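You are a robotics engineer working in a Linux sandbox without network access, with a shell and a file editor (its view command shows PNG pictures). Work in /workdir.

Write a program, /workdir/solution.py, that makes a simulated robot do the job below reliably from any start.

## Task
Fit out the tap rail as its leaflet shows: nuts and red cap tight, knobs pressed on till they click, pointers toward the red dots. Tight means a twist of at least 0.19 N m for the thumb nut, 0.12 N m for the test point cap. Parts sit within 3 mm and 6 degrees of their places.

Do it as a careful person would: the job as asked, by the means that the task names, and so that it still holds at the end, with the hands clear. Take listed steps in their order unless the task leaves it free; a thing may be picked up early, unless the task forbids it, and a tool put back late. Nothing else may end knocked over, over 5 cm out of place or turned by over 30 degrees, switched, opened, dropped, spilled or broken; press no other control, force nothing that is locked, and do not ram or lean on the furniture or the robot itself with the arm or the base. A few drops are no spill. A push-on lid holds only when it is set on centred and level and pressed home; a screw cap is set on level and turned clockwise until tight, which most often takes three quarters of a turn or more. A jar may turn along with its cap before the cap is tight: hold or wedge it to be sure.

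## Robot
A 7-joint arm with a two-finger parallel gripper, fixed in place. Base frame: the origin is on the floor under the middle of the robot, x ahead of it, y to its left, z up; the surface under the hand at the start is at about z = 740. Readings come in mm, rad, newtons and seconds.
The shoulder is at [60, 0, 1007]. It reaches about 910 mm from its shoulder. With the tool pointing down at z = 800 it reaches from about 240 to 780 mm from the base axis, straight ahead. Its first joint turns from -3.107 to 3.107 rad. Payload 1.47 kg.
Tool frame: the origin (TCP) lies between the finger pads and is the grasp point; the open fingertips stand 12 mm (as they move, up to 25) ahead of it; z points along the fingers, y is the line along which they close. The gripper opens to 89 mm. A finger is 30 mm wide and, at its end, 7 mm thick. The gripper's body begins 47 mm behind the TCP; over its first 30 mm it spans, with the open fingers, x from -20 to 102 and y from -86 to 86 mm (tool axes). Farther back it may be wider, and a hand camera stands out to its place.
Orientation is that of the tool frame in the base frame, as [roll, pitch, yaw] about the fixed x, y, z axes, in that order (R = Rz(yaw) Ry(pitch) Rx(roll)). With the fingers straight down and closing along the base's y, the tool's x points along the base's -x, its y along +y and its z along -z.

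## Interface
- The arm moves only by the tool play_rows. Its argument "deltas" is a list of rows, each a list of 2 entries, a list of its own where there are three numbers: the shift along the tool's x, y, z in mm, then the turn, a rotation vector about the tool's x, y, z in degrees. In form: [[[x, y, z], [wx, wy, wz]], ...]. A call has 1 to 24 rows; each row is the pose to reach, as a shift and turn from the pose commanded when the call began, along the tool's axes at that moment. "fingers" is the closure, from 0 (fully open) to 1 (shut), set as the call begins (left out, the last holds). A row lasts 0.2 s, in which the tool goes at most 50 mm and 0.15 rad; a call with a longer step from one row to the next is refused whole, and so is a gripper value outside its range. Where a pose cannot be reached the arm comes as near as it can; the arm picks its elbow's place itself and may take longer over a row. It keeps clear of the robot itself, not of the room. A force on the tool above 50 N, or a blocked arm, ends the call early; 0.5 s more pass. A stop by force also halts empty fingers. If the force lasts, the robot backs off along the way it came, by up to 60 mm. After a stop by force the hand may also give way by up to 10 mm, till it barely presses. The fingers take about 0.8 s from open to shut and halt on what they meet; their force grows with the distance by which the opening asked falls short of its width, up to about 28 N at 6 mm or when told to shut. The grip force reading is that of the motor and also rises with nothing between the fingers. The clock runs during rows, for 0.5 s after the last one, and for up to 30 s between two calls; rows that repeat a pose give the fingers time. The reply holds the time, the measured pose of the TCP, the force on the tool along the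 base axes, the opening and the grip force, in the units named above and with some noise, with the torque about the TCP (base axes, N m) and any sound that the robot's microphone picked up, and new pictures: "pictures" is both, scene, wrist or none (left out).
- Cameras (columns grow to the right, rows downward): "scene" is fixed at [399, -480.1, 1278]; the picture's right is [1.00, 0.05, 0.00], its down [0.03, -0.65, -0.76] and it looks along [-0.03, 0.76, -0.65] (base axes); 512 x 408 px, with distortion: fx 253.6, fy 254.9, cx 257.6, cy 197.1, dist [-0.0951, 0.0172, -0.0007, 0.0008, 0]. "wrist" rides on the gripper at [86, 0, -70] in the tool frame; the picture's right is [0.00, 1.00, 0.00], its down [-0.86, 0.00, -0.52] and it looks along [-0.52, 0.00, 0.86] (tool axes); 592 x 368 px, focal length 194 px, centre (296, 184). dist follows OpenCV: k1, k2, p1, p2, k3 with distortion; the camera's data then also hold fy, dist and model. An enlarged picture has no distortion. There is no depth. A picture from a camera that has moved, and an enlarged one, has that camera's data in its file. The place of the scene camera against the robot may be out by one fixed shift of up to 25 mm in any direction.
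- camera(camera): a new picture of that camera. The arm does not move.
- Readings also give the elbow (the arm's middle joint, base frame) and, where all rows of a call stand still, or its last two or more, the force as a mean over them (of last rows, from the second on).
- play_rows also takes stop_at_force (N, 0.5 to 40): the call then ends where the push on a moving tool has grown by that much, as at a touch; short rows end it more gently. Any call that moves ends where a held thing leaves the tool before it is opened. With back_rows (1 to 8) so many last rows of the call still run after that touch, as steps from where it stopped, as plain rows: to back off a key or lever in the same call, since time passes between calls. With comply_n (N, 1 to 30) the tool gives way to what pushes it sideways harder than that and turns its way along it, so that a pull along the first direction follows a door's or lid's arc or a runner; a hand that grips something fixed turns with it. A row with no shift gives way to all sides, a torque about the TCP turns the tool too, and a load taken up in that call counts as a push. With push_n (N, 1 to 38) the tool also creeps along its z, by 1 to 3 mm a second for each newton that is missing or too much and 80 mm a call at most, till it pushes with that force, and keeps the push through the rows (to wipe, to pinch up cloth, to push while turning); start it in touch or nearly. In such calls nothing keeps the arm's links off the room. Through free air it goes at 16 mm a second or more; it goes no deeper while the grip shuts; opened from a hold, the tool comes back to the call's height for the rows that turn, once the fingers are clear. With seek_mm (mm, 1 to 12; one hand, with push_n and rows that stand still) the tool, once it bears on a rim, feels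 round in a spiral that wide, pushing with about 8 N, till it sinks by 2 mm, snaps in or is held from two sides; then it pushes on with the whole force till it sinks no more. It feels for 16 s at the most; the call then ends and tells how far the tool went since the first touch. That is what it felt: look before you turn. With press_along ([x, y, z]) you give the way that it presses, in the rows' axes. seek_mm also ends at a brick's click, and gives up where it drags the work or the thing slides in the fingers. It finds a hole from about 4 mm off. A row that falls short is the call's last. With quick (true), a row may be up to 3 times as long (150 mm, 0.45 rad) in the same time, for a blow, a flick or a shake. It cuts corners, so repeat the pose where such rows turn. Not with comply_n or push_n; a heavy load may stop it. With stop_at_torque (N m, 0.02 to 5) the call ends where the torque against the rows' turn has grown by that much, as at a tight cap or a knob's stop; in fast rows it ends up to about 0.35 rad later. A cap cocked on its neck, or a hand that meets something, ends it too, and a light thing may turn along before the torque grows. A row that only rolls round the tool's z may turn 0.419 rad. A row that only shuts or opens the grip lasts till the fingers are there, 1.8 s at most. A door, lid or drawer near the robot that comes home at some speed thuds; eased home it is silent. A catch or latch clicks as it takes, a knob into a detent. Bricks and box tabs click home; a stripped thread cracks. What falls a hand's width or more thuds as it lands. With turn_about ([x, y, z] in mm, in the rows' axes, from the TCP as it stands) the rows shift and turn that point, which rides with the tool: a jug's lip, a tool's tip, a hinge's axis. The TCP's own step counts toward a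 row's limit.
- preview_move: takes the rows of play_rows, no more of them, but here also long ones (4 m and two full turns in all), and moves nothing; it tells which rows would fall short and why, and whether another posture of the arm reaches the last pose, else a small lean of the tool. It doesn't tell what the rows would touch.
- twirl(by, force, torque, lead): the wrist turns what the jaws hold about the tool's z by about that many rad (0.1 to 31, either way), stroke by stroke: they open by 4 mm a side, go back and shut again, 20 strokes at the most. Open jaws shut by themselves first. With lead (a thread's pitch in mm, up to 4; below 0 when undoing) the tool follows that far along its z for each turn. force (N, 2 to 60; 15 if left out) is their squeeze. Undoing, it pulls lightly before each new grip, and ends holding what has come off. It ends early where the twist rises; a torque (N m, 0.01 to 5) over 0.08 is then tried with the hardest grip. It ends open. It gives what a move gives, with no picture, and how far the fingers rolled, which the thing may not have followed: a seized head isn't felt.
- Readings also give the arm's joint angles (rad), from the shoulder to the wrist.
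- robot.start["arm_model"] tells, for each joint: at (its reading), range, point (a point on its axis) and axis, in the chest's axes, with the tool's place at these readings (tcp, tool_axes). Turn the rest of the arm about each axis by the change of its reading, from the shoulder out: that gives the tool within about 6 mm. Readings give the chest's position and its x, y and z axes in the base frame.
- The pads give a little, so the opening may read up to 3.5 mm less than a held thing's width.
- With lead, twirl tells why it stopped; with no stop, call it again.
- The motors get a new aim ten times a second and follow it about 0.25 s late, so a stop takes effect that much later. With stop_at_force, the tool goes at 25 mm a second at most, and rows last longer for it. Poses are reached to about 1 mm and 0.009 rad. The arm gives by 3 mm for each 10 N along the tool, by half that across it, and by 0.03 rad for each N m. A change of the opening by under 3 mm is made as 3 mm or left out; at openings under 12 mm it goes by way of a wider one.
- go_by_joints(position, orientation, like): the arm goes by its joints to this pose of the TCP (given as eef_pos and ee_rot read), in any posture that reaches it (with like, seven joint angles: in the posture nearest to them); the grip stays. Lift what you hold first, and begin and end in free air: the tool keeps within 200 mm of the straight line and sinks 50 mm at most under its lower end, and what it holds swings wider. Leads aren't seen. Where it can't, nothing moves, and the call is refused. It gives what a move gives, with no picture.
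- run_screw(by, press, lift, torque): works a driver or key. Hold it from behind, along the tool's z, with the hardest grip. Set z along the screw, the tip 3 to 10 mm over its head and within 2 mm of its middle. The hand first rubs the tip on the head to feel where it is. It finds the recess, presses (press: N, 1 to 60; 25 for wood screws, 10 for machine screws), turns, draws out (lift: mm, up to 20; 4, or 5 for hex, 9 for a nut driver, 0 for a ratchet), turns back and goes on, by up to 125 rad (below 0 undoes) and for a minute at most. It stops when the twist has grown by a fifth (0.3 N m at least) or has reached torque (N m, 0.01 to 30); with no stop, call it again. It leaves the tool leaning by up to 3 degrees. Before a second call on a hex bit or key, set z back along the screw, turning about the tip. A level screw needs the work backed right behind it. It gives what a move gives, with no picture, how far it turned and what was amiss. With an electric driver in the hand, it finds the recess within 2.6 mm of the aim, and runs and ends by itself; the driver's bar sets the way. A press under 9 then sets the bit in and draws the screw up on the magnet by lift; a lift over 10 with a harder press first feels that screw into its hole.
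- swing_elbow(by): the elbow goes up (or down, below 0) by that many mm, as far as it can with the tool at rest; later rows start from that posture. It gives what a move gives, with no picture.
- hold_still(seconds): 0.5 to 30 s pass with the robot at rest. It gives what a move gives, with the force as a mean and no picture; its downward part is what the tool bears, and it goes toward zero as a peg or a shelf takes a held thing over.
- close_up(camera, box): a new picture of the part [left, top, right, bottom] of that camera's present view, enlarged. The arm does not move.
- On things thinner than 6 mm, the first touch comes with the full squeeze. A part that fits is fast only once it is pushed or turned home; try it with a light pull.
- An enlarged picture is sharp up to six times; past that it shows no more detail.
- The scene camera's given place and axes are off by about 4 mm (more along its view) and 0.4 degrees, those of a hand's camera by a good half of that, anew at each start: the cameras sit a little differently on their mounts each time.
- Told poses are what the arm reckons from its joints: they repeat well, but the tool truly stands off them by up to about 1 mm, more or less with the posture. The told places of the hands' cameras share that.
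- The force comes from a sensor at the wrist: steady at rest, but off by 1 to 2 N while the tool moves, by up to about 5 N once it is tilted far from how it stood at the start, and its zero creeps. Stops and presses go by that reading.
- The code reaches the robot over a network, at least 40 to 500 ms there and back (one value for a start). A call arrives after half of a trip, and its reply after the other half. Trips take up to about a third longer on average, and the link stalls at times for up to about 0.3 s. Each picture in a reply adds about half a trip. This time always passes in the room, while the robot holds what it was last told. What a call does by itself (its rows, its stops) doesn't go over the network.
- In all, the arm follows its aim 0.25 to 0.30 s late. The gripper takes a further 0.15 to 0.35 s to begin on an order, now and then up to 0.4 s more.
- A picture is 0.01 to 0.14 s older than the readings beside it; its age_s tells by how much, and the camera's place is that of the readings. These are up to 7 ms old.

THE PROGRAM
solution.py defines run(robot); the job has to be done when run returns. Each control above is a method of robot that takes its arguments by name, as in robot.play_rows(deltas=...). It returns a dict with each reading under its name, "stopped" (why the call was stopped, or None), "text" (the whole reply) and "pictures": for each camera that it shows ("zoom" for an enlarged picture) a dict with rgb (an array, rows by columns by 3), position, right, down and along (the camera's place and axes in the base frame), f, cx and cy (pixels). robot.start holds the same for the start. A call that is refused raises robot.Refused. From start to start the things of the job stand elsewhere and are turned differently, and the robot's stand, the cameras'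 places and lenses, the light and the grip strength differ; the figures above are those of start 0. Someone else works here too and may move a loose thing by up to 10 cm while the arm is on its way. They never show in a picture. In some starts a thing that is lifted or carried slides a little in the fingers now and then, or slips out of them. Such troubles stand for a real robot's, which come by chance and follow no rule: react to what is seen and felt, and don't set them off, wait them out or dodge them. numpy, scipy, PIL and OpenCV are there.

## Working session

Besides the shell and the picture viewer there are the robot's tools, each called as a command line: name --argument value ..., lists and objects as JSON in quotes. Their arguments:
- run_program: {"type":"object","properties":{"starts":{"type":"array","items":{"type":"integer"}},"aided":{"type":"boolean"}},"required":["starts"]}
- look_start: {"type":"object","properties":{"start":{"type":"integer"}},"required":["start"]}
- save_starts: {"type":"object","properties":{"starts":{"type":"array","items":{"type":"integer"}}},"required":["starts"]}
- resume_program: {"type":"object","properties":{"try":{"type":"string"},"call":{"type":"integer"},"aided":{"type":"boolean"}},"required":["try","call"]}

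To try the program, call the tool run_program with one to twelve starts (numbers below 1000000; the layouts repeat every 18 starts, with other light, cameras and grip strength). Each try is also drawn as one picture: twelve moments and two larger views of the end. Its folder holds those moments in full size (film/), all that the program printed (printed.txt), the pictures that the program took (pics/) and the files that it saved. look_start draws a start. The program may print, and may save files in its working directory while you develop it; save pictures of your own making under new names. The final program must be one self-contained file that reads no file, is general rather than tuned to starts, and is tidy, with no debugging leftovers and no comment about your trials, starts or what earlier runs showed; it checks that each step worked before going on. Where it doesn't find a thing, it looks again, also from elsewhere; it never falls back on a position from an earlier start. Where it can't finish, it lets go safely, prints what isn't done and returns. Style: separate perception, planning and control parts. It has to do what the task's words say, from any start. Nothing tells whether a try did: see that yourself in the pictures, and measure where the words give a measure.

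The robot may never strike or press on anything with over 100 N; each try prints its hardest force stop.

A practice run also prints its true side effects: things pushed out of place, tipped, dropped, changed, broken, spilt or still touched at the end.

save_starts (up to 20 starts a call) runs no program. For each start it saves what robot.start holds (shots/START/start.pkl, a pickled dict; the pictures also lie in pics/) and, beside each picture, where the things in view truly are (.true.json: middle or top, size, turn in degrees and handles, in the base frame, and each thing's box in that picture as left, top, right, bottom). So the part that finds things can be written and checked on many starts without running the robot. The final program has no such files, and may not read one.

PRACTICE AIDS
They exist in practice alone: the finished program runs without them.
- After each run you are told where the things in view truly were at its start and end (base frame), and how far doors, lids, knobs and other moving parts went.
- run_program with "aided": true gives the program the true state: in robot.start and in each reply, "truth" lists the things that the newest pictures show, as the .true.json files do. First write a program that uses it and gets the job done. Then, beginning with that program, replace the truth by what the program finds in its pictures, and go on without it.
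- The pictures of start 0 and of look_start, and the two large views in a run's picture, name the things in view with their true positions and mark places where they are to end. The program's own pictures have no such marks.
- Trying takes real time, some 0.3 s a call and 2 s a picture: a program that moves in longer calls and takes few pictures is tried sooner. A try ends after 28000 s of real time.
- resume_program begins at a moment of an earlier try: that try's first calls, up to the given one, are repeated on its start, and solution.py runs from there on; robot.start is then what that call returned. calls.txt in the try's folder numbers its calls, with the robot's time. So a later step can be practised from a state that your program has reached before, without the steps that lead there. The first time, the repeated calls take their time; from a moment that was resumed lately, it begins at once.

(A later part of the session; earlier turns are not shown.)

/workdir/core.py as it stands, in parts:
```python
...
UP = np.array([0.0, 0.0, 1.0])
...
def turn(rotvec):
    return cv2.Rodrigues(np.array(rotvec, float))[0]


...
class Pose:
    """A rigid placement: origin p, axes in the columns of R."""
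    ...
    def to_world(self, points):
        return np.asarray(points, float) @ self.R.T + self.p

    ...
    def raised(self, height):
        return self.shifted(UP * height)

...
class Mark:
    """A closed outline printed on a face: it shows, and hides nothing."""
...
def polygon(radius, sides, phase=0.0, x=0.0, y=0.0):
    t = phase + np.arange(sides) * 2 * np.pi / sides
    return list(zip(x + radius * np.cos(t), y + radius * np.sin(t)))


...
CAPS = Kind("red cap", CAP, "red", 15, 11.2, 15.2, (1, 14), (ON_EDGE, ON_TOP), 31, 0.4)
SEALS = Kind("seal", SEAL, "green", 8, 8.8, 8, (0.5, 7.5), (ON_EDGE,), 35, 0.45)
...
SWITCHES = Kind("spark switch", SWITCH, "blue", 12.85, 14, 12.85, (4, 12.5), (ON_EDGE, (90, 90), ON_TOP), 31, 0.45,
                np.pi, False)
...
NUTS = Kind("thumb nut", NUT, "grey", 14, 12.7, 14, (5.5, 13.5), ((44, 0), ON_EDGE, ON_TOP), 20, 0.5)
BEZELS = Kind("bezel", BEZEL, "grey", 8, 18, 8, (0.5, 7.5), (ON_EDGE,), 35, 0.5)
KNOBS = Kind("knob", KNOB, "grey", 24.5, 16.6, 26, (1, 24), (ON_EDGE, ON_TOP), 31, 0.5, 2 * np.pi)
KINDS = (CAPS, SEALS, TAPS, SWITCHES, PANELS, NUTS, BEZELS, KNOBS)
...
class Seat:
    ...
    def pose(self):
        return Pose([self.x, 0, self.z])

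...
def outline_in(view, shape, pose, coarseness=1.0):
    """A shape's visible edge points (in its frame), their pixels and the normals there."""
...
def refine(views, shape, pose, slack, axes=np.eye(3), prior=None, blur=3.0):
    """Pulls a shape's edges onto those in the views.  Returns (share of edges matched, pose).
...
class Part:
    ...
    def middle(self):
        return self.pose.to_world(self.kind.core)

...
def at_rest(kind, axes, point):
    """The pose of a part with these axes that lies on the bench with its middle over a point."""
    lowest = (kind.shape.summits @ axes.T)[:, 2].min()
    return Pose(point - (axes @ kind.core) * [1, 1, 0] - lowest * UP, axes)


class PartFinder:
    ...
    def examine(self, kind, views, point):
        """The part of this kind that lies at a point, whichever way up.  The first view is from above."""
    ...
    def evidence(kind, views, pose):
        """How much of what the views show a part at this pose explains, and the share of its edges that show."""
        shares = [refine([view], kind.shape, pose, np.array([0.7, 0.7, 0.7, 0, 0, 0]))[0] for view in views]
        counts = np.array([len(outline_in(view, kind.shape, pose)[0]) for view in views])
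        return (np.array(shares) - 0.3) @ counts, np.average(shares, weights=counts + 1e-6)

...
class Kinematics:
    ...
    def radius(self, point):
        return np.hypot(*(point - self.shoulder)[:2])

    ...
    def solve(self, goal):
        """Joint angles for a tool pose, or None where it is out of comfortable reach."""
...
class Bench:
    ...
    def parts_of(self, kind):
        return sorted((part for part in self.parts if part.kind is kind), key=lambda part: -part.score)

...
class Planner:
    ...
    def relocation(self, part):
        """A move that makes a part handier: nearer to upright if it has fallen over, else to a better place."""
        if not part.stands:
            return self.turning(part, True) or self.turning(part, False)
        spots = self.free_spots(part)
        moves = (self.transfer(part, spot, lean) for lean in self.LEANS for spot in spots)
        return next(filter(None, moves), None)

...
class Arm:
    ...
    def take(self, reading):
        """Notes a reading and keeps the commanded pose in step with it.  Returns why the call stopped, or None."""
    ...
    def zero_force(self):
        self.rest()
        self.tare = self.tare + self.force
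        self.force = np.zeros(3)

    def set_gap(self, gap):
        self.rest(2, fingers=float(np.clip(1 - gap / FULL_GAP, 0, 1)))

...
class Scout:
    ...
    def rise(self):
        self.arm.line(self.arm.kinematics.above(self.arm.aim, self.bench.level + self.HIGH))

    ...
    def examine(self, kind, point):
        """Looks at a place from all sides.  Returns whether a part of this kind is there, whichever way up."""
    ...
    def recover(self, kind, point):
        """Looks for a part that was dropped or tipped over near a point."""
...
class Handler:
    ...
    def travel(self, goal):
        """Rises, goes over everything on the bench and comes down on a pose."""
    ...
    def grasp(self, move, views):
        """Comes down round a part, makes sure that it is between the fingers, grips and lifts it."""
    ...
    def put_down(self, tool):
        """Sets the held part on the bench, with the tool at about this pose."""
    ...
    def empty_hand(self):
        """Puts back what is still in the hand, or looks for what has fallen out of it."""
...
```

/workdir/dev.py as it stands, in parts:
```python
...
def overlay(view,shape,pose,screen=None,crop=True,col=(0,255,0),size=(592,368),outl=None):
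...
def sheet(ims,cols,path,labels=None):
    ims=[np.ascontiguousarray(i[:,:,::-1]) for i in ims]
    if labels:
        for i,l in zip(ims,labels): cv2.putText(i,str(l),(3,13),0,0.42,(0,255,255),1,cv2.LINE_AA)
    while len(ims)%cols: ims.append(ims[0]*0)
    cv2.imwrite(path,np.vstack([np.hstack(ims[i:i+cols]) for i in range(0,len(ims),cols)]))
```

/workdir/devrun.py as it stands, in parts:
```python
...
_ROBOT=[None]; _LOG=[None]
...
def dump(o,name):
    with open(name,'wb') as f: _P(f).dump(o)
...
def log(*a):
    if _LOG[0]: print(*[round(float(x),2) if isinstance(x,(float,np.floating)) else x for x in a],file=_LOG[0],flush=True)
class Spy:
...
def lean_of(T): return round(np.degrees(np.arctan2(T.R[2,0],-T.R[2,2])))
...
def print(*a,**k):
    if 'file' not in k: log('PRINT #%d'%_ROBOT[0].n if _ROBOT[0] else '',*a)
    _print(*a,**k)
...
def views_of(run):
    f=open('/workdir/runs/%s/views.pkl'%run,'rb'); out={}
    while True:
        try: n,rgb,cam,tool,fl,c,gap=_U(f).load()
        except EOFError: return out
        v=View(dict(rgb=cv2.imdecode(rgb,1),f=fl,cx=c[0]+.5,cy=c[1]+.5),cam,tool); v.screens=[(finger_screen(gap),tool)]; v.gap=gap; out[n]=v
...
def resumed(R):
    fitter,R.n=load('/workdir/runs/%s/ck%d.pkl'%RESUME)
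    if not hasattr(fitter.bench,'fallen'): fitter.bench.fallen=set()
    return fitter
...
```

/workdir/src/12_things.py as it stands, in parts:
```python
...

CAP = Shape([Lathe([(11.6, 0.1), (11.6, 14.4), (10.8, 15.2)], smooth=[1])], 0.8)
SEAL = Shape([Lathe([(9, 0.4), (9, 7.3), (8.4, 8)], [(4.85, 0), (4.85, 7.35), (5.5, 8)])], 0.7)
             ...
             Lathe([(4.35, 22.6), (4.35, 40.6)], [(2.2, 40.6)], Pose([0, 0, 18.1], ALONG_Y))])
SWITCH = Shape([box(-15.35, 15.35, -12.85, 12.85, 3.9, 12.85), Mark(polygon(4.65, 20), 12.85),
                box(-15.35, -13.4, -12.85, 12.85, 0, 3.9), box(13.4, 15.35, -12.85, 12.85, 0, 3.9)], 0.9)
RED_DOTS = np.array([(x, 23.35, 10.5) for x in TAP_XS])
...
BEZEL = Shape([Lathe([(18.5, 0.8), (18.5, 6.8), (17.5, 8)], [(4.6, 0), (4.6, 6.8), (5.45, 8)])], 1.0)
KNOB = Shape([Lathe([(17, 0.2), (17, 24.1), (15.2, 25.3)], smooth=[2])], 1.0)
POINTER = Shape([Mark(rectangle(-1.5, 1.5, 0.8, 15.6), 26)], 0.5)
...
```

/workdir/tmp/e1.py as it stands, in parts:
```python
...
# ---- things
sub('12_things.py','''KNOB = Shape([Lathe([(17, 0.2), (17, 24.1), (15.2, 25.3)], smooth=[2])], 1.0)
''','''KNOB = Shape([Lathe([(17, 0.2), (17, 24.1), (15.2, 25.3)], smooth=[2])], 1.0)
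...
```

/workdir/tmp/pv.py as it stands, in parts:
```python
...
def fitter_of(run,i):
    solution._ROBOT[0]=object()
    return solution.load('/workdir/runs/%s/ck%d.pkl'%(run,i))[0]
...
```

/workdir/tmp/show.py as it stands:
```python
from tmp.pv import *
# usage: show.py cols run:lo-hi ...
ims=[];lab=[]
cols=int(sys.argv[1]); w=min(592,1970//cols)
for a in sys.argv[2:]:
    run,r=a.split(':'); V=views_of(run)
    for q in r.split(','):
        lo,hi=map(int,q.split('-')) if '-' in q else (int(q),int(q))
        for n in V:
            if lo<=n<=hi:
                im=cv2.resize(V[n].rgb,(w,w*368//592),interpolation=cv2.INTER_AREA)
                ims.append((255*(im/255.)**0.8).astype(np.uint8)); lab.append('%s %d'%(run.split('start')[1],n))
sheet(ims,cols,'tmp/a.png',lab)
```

```bash
cd /workdir && cp exp.py tmp/exp_plain.py && cat > exp.py <<'E'
RESUME=('029_start20',0)
def run(robot):
    R=_ROBOT[0]=Spy(robot); _LOG[0]=open('log.txt','w'); _T0[0]=_time.time()
    F=resumed(R); H=F.handler; S=H.scout; B=F.bench; P=F.planner; A=F.arm
    B.parts=[p for p in B.parts]
    for kind in (CAPS,SEALS,SWITCHES,NUTS,BEZELS,KNOBS):
        try:
            part=min(B.parts_of(kind),key=lambda p:abs(A.kinematics.radius(p.middle)-500))
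            log('KIND',kind.name,R.n)
            part.pose=at_rest(kind,part.pose.R@turn([np.pi,0,0]),np.r_[part.pose.p[:2],B.level-0.4])
            m=P.relocation(part)
            log('move',lean_of(m.take),lean_of(m.leave),A.kinematics.solve(m.take),A.kinematics.solve(m.leave))
            H.travel(m.take.raised(80)); A.set_gap(m.grip.width+m.grip.room); A.zero_force(); log('j',A.joints)
            H.see_between_fingers=lambda part,views:part.pose
            H.grasp(m,[]); log('j',A.joints)
            S.recover=lambda *a:None
            H.put_down(m.leave); log('j',A.joints)
            del S.recover
            S.recover(kind,m.goal.to_world(kind.core))
            dump((F,R.n),'ck%d.pkl'%KINDS.index(kind))
        except Setback as e:
            log('SETBACK',e); 
            try: H.empty_hand()
            except Setback as e: log('SETBACK2',e); break
    S.rise(); dump((F,R.n),'ck20.pkl'); log('END',R.n)
E
./mkexp
```

```text
(no output)
```

resume_program --try "029_start20" --call 49

```text
start 20: the program crashed; ended at 132 s after 33 calls; force stops 0; side effects: none; picture: runs/031_start20/film.png
truly, at the start (base frame, mm): tap seal middle [300.0, -460.0, 744.0], turned 41.0 degrees; gas tap middle [401.0, -563.0, 776.0], turned 103.0 degrees; spark switch middle [172.0, -480.0, 746.0], turned -139.0 degrees; bezel middle [312.0, -398.0, 744.0], turned -104.0 degrees; tap seal middle [384.0, -333.0, 744.0], turned 32.0 degrees; gas tap middle [167.0, -346.0, 776.0], turned -49.0 degrees; spark switch middle [-47.0, -695.0, 746.0], turned 143.0 degrees; bezel middle [60.0, -420.0, 744.0], turned 165.0 degrees; tap seal middle [434.0, -635.0, 744.0], turned 168.0 degrees; gas tap middle [486.0, -396.0, 776.0], turned -40.0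 degrees; spark switch middle [-126.0, -684.0, 746.0], turned 168.0 degrees; bezel middle [135.0, -417.0, 744.0], turned 84.0 degrees; control panel middle [202.0, -664.0, 745.0], turned 179.0 degrees; control knob middle [-116.0, -623.0, 753.0], turned -33.0 degrees; control knob middle [-147.0, -516.0, 753.0], turned 45.0 degrees; control knob middle [-35.0, -483.0, 753.0], turned 84.0 degrees
truly, at the end (base frame, mm): tap seal middle [300.0, -460.0, 744.0], turned 41.0 degrees; gas tap middle [401.0, -563.0, 776.0], turned 103.0 degrees; spark switch middle [172.0, -480.0, 746.0], turned -139.0 degrees; bezel middle [312.0, -398.0, 744.0], turned -104.0 degrees; tap seal middle [384.0, -333.0, 744.0], turned 32.0 degrees; gas tap middle [167.0, -346.0, 776.0], turned -49.0 degrees; spark switch middle [-47.0, -695.0, 746.0], turned 143.0 degrees; bezel middle [60.0, -420.0, 744.0], turned 165.0 degrees; tap seal middle [434.0, -635.0, 744.0], turned 168.0 degrees; gas tap middle [486.0, -396.0, 776.0], turned -40.0 degrees; spark switch middle [-126.0, -684.0, 746.0], turned 168.0 degrees; bezel middle [135.0, -417.0, 744.0], turned 84.0 degrees; control panel middle [202.0, -664.0, 745.0], turned 179.0 degrees; control knob middle [-116.0, -623.0, 753.0], turned -33.0 degrees; control knob middle [-147.0, -516.0, 753.0], turned 45.0 degrees; control knob middle [-35.0, -483.0, 753.0], turned 84.0 degrees
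Traceback (most recent call last):
  File "solution.py", line 2194, in run
    dump((F,R.n),'ck%d.pkl'%KINDS.index(kind))
    ~~~~^^^^^^^^^^^^^^^^^^^^^^^^^^^^^^^^^^^^^^
  File "solution.py", line 2088, in dump
    with open(name,'wb') as f: _P(f).dump(o)
                               ~~~~~~~~~~^^^
AttributeError: Can't get local object 'run.<locals>.<lambda>'
```

```bash
cd /workdir && cat runs/031_start20/log.txt; ./py tmp/show.py 3 031_start20:0-200
```

```text
KIND red cap 49
move -32 60 [-0.83  0.59  0.    1.89 -0.84  0.78 -1.06] [-0.5   0.73  0.    1.8  -0.57  1.55  2.78]
j [-0.77  0.43 -0.06  1.89 -0.71  0.89 -1.21]
   grasp gap 22.8 28.2 [-4.81  0.   21.44] foot z 14.55
j [-0.76  0.43 -0.07  1.89 -0.7   0.89 -1.21]
   put_down #66
j [-0.66  0.67  0.2   1.81 -0.65  1.66  2.81]
   examine #82 red cap [ 299.23 -297.95] -> 0.67 [ 298.54 -298.89  751.33] axis [-0.98 -0.18  0.03]
```

View /workdir/tmp/a.png

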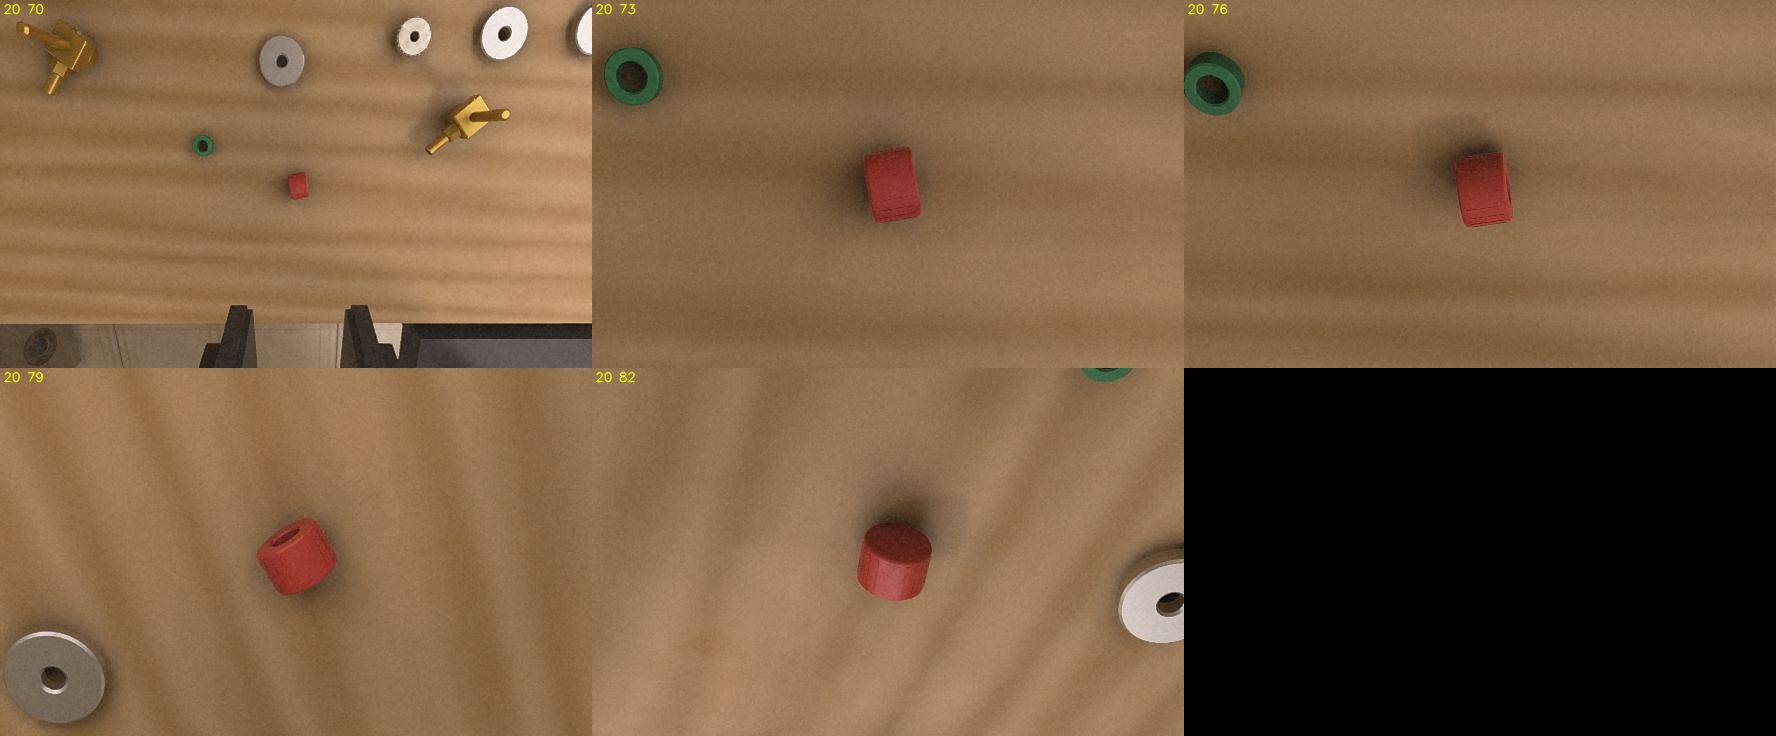

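```bash
cd /workdir && sed -i 's/            H.grasp(m,\[\]); log/            H.grasp(m,[]); del H.see_between_fingers; log/' exp.py && ./mkexp
```

```text
(no output)
```

resume_program --try "029_start20" --call 49

```text
start 20: the program ran to its end; ended at 444 s after 191 calls; force stops 0; side effects: none; picture: runs/032_start20/film.png
truly, at the start (base frame, mm): tap seal middle [300.0, -460.0, 744.0], turned 41.0 degrees; gas tap middle [401.0, -563.0, 776.0], turned 103.0 degrees; spark switch middle [172.0, -480.0, 746.0], turned -139.0 degrees; bezel middle [312.0, -398.0, 744.0], turned -104.0 degrees; tap seal middle [384.0, -333.0, 744.0], turned 32.0 degrees; gas tap middle [167.0, -346.0, 776.0], turned -49.0 degrees; spark switch middle [-47.0, -695.0, 746.0], turned 143.0 degrees; bezel middle [60.0, -420.0, 744.0], turned 165.0 degrees; tap seal middle [434.0, -635.0, 744.0], turned 168.0 degrees; gas tap middle [486.0, -396.0, 776.0], turned -40.0 degrees; spark switch middle [-126.0, -684.0, 746.0], turned 168.0 degrees; bezel middle [135.0, -417.0, 744.0], turned 84.0 degrees; control panel middle [202.0, -664.0, 745.0], turned 179.0 degrees; control knob middle [-116.0, -623.0, 753.0], turned -33.0 degrees; control knob middle [-147.0, -516.0, 753.0], turned 45.0 degrees; control knob middle [-35.0, -483.0, 753.0], turned 84.0 degrees
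truly, at the end (base frame, mm): tap seal middle [15.0, -327.0, 748.0], turned 176.0 degrees; gas tap middle [401.0, -563.0, 776.0], turned 103.0 degrees; spark switch middle [464.0, -282.0, 755.0], turned 140.0 degrees; bezel middle [400.0, -470.0, 759.0], turned -122.0 degrees; tap seal middle [384.0, -333.0, 744.0], turned 32.0 degrees; gas tap middle [167.0, -346.0, 776.0], turned -49.0 degrees; spark switch middle [-47.0, -695.0, 746.0], turned 143.0 degrees; bezel middle [60.0, -420.0, 744.0], turned 165.0 degrees; tap seal middle [434.0, -635.0, 744.0], turned 168.0 degrees; gas tap middle [486.0, -396.0, 776.0], turned -40.0 degrees; spark switch middle [-126.0, -684.0, 746.0], turned 168.0 degrees; bezel middle [135.0, -417.0, 744.0], turned 84.0 degrees; control panel middle [202.0, -664.0, 745.0], turned 179.0 degrees; control knob middle [-116.0, -623.0, 753.0], turned -33.0 degrees; control knob middle [-147.0, -516.0, 753.0], turned 45.0 degrees; control knob middle [316.0, -374.0, 757.0], turned -77.0 degrees
```

```bash
cd /workdir && cat runs/032_start20/log.txt; ./py tmp/show.py 5 032_start20:83-300
```

```text
KIND red cap 49
move -32 60 [-0.83  0.59  0.    1.89 -0.84  0.78 -1.06] [-0.5   0.73  0.    1.8  -0.57  1.55  2.78]
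j [-0.77  0.43 -0.06  1.89 -0.71  0.89 -1.21]
   grasp gap 22.8 28.0 [-4.98  0.   20.94] foot z 15.07
j [-0.76  0.43 -0.07  1.89 -0.7   0.88 -1.22]
   put_down #66
j [-0.66  0.67  0.19  1.81 -0.65  1.66  2.81]
   examine #82 red cap [ 298.21 -294.2 ] -> 0.67 [ 298.55 -293.77  750.89] axis [-0.99 -0.16  0.02]
KIND seal 82
move 60 -32 [-0.8   1.26  0.    0.83 -0.58  1.94  2.56] [-1.67  0.39  0.    2.14 -0.05  1.17 -0.06]
j [-0.77  1.1  -0.05  0.9  -0.56  2.01  2.49]
   grasp gap 15.5 2.4 [-9.79  0.   21.69] foot z 7.16
j [-0.75  1.1  -0.09  0.89 -0.53  2.    2.48]
   put_down #98
j [-1.32  0.33 -0.36  2.13  0.05  1.26 -0.15]
   examine #114 seal [  14.26 -328.28] -> 0.67 [  14.69 -327.59  748.12] axis [-0.07 -1.   -0.02]
KIND spark switch 114
move 60 -32 [-0.95  0.54  0.    2.19 -1.42  1.06  2.66] [-0.63  0.87  0.    1.32  0.03  1.51  0.05]
j [-1.84  0.54  0.99  2.24 -1.57  1.48  2.53]
   grasp gap 26.0 28.1 [-4.73  0.   18.99] foot z 12.85
j [-1.82  0.53  0.97  2.24 -1.56  1.46  2.53]
   put_down #130
j [-1.26  1.14  1.1   1.26 -0.73  1.79  0.51]
   examine #146 spark switch [ 464.62 -283.26] -> 0.56 [ 464.18 -282.14  754.9 ] axis [ 0.77 -0.64  0.  ]
KIND thumb nut 146
move -32 60 [-0.99  0.47  0.    2.07 -0.81  0.82 -0.89] [-1.44  0.57  0.    2.11 -0.78  1.35  2.77]
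j [-0.71  0.31 -0.28  2.08 -0.61  0.91 -1.09]
   grasp gap 25.5 28.0 [ 2.52  0.   17.33] foot z 14.1
j [-0.71  0.31 -0.29  2.08 -0.61  0.91 -1.09]
   put_down #162
j [-1.51  0.46  0.07  2.13 -0.79  1.44  2.73]
   examine #178 thumb nut [ -68.16 -348.02] -> 0.54 [ -74.31 -341.49  752.82] axis [ 0.86 -0.51 -0.01]
KIND bezel 178
move -32 60 [-0.98  0.73  0.    1.57 -0.06  1.4  -0.08] [-1.09  0.49  0.    2.26  2.38  0.74 -2.83]
j [-1.29  0.65  0.42  1.52 -0.25  1.59  0.06]
   grasp gap 36.8 27.4 [ 8.08  0.   20.71] foot z 7.75
j [-1.29  0.65  0.41  1.52 -0.25  1.59  0.05]
   put_down #192
j [-1.44  0.37  0.37  2.28  2.31  0.56 -2.82]
   examine #208 bezel [ 409.1  -473.12] -> 0.5 [ 399.59 -470.15  758.42] axis [ 0.84 -0.54 -0.01]
KIND knob 208
move -32 60 [-1.71  0.81  0.    1.43 -0.1   1.46 -0.16] [-0.59  0.83  0.    1.62 -0.69  1.56  2.66]
j [-1.4   0.74 -0.45  1.38  0.14  1.62 -0.34]
   grasp gap 33.5 27.7 [-5.05  0.    9.79] foot z 24.16
j [-1.39  0.74 -0.45  1.38  0.14  1.61 -0.34]
   put_down #224
j [-0.4   0.74 -0.23  1.66 -0.57  1.55  2.54]
   examine #240 knob [ 322.11 -374.  ] -> 0.63 [ 316.62 -373.79  756.97] axis [0.98 0.21 0.03]
END 240
```

View /workdir/tmp/a.png

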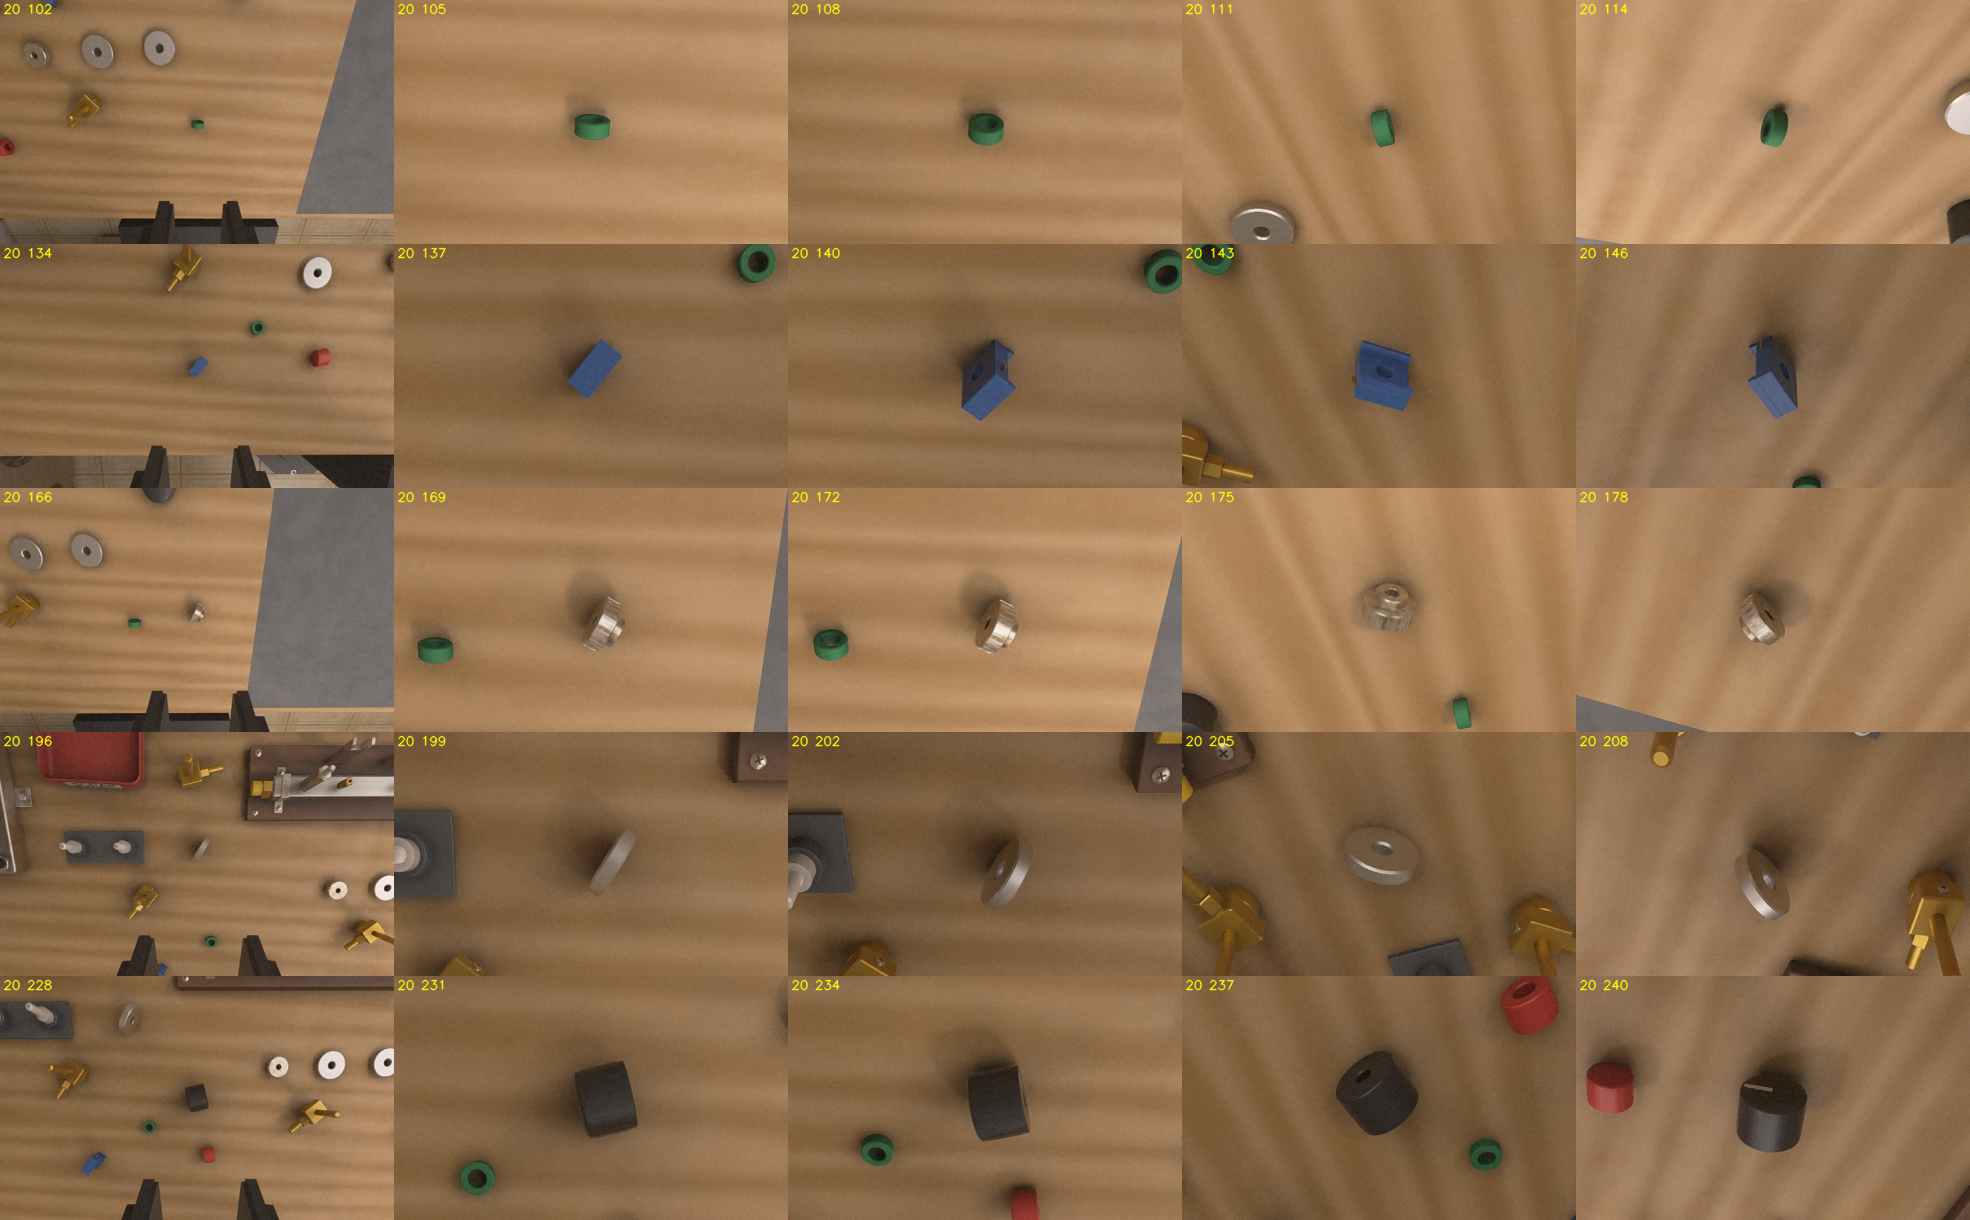

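```bash
cd /workdir && cat > tmp/t.py <<'E'
from tmp.pv import *
V=views_of('032_start20'); F=fitter_of('032_start20',20)
ims=[];lab=[]
for kind,n in ((CAPS,82),(SEALS,114),(SWITCHES,146),(NUTS,178),(BEZELS,208),(KNOBS,240)):
    p=[p for p in F.bench.parts if p.kind is kind and not p.stands][0]
    for k in (n-9,n-6,n-3,n):
        v=V[k]; im=overlay(v,kind.shape,p.pose,size=(245,245))
        pts,px,_=outline_in(v,kind.shape,p.pose); lo,hi=px.min(0)-12,px.max(0)+12; s=min(245/(hi-lo)); c=(lo+hi)/2
        raw=cv2.warpAffine(v.rgb,np.array([[s,0,122.5-s*c[0]],[0,s,122.5-s*c[1]]]),(245,245),flags=cv2.INTER_CUBIC)
        ims+=[(255*(raw/255.)**0.7).astype(np.uint8),im]; lab+=[k,k]
sheet(ims,8,'tmp/a.png',lab)
E
./py tmp/t.py
```

```text
(no output)
```

View /workdir/tmp/a.png

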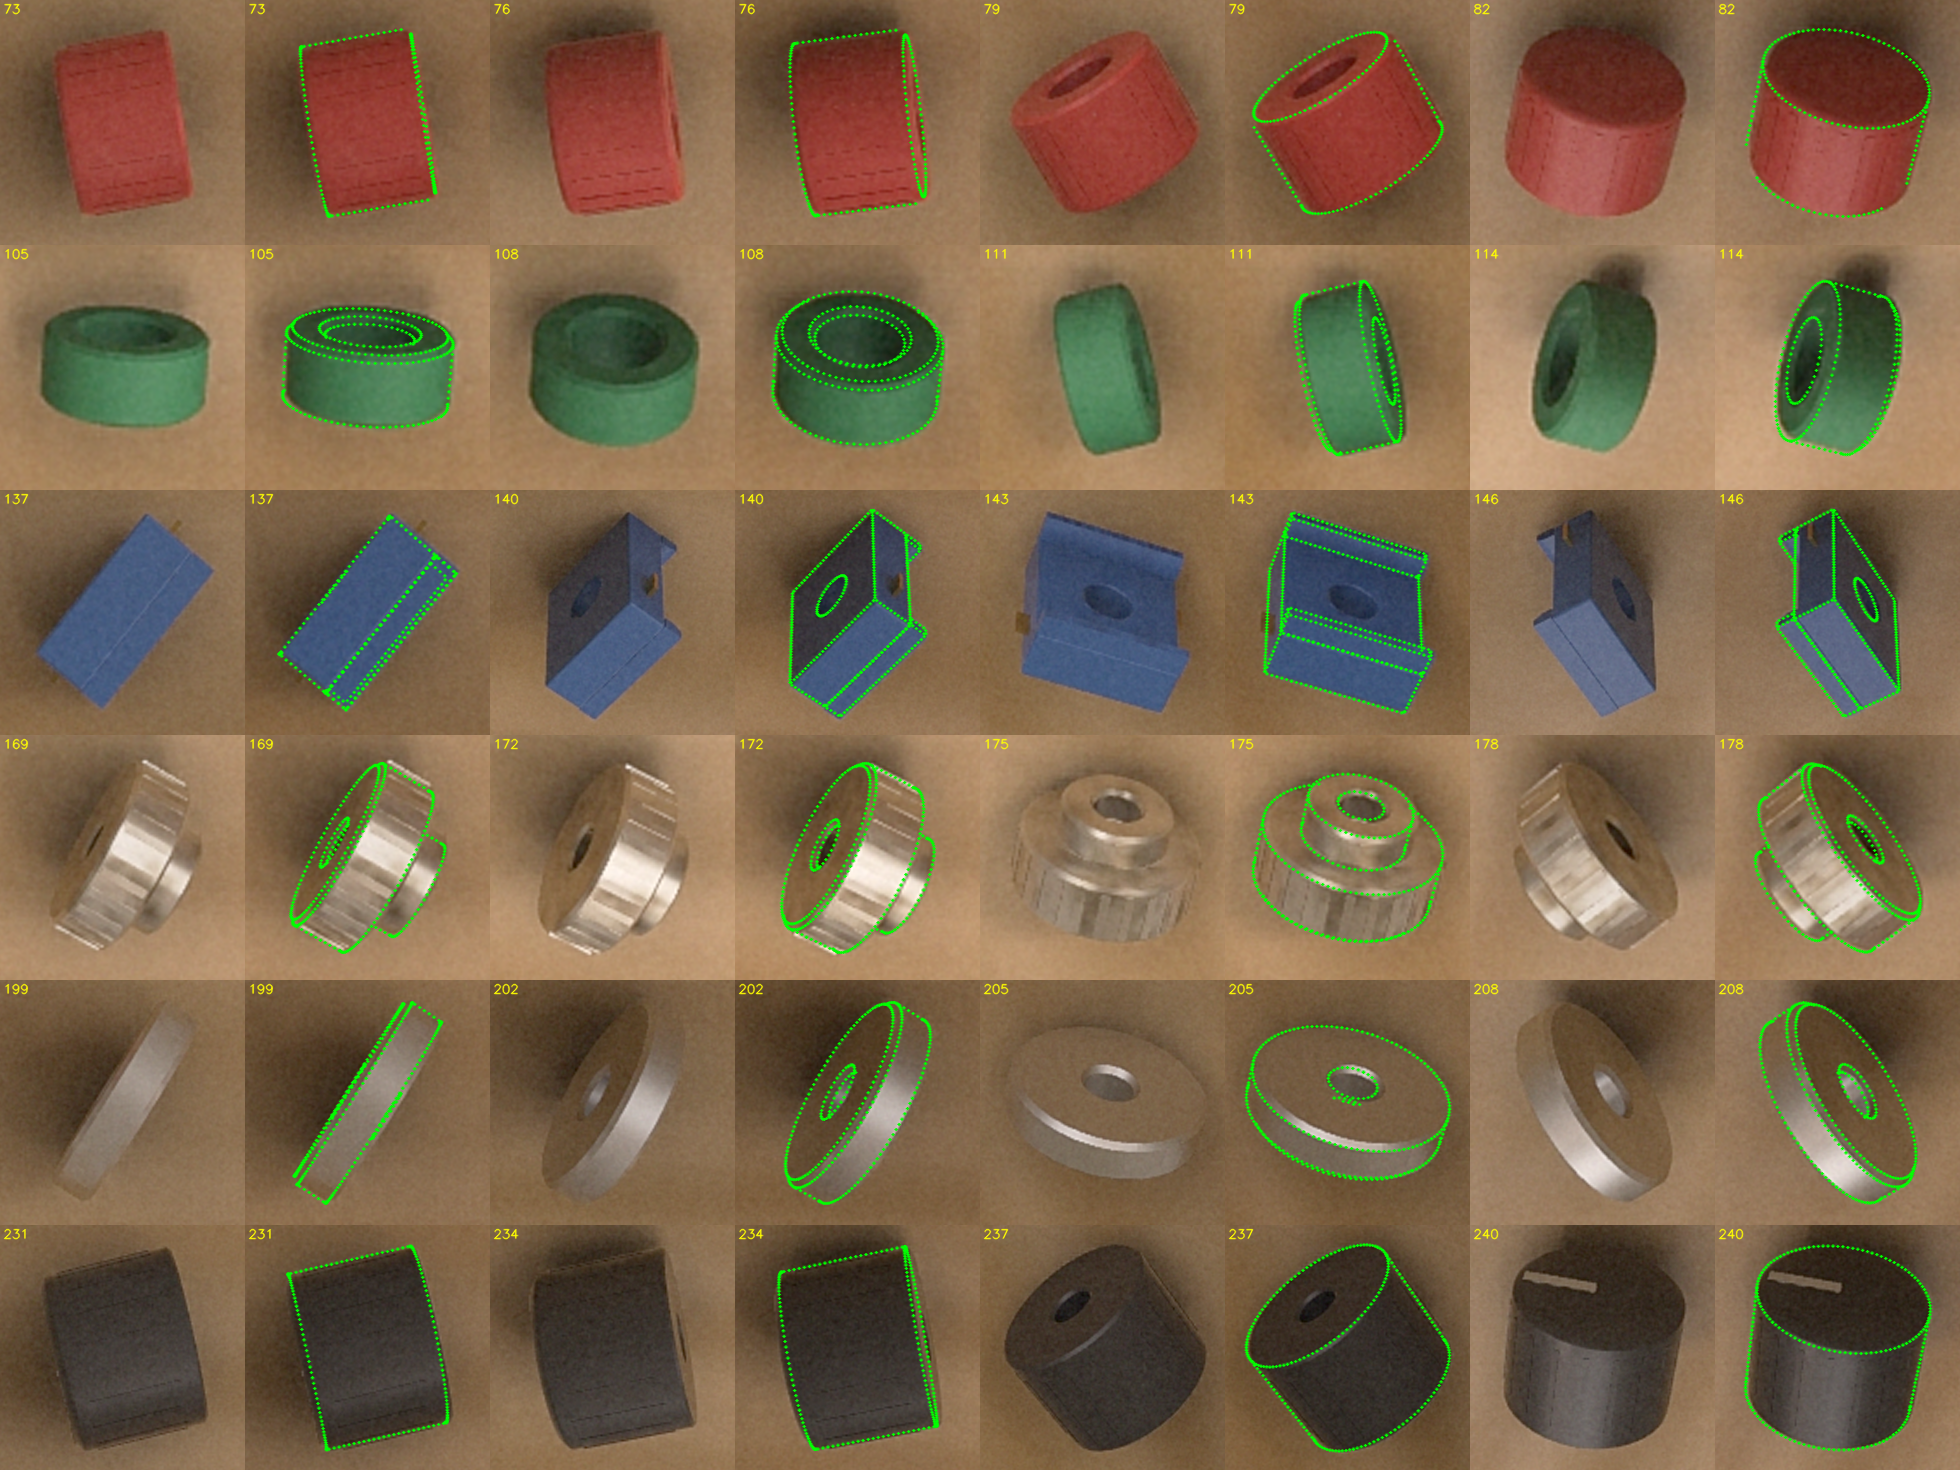

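```bash
cd /workdir && ./py - <<'E'
from tmp.ed import *
sub('12_things.py','(10.8, 15.2)], smooth=[1])], 0.8)','(10.8, 15.2)], smooth=[1]), Mark(polygon(5.5, 48), 0.1)], 0.8)')
sub('12_things.py','(15.2, 25.3)], smooth=[2])], 1.0)','(15.2, 25.3)], smooth=[2]), Mark(polygon(4.5, 48), 0.2)], 1.0)')
sub('12_things.py','''3.9, 12.85), Mark(polygon(4.65, 20), 12.85),
''','''3.9, 12.85), *(Mark(polygon(4.65, 32), z) for z in (3.9, 12.85)),
''')
E
./mkexp; cat > tmp/t.py <<'E'
from tmp.pv import *
import time
V=views_of('032_start20'); F=fitter_of('032_start20',20); f=F.handler.scout.finder
ims=[];lab=[]
for kind,n in ((CAPS,82),(SEALS,114),(SWITCHES,146),(NUTS,178),(BEZELS,208),(KNOBS,240)):
    p=[p for p in F.bench.parts if p.kind is kind and not p.stands][0]
    views=[V[k] for k in (n-9,n-6,n-3,n)]
    t=time.time(); p=f.examine(kind,views,np.r_[p.middle[:2]+[3,-4],F.bench.level-0.4]); t=time.time()-t
    flip=Pose(kind.height*UP,turn([np.pi,0,0]))
    _,q=refine(views,kind.shape,p.pose@flip,np.array([4,4,2,.15,.15,.2]),blur=6)
    print(kind.name,'%.1fs'%t,p.pose.R[:,2],np.array(f.evidence(kind,views,p.pose)),np.array(f.evidence(kind,views,q)))
    for v in views: ims.append(overlay(v,kind.shape,p.pose,size=(245,245)))
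sheet(ims,8,'tmp/a.png')
E
./py tmp/t.py
```

```text
red cap 1.8s [ 0.99  0.17 -0.01] [272.89   0.63] [234.     0.63]
seal 1.8s [-0.07 -1.   -0.02] [370.6    0.67] [342.76   0.65]
spark switch 10.5s [-0.77  0.64 -0.02] [113.42   0.37] [388.64   0.57]
thumb nut 4.2s [ 0.86 -0.51 -0.01] [304.49   0.54] [-81.91   0.24]
bezel 2.2s [ 0.84 -0.54 -0.01] [238.4   0.5] [217.54   0.5 ]
knob 2.1s [0.98 0.22 0.03] [293.51   0.63] [244.18   0.58]
```

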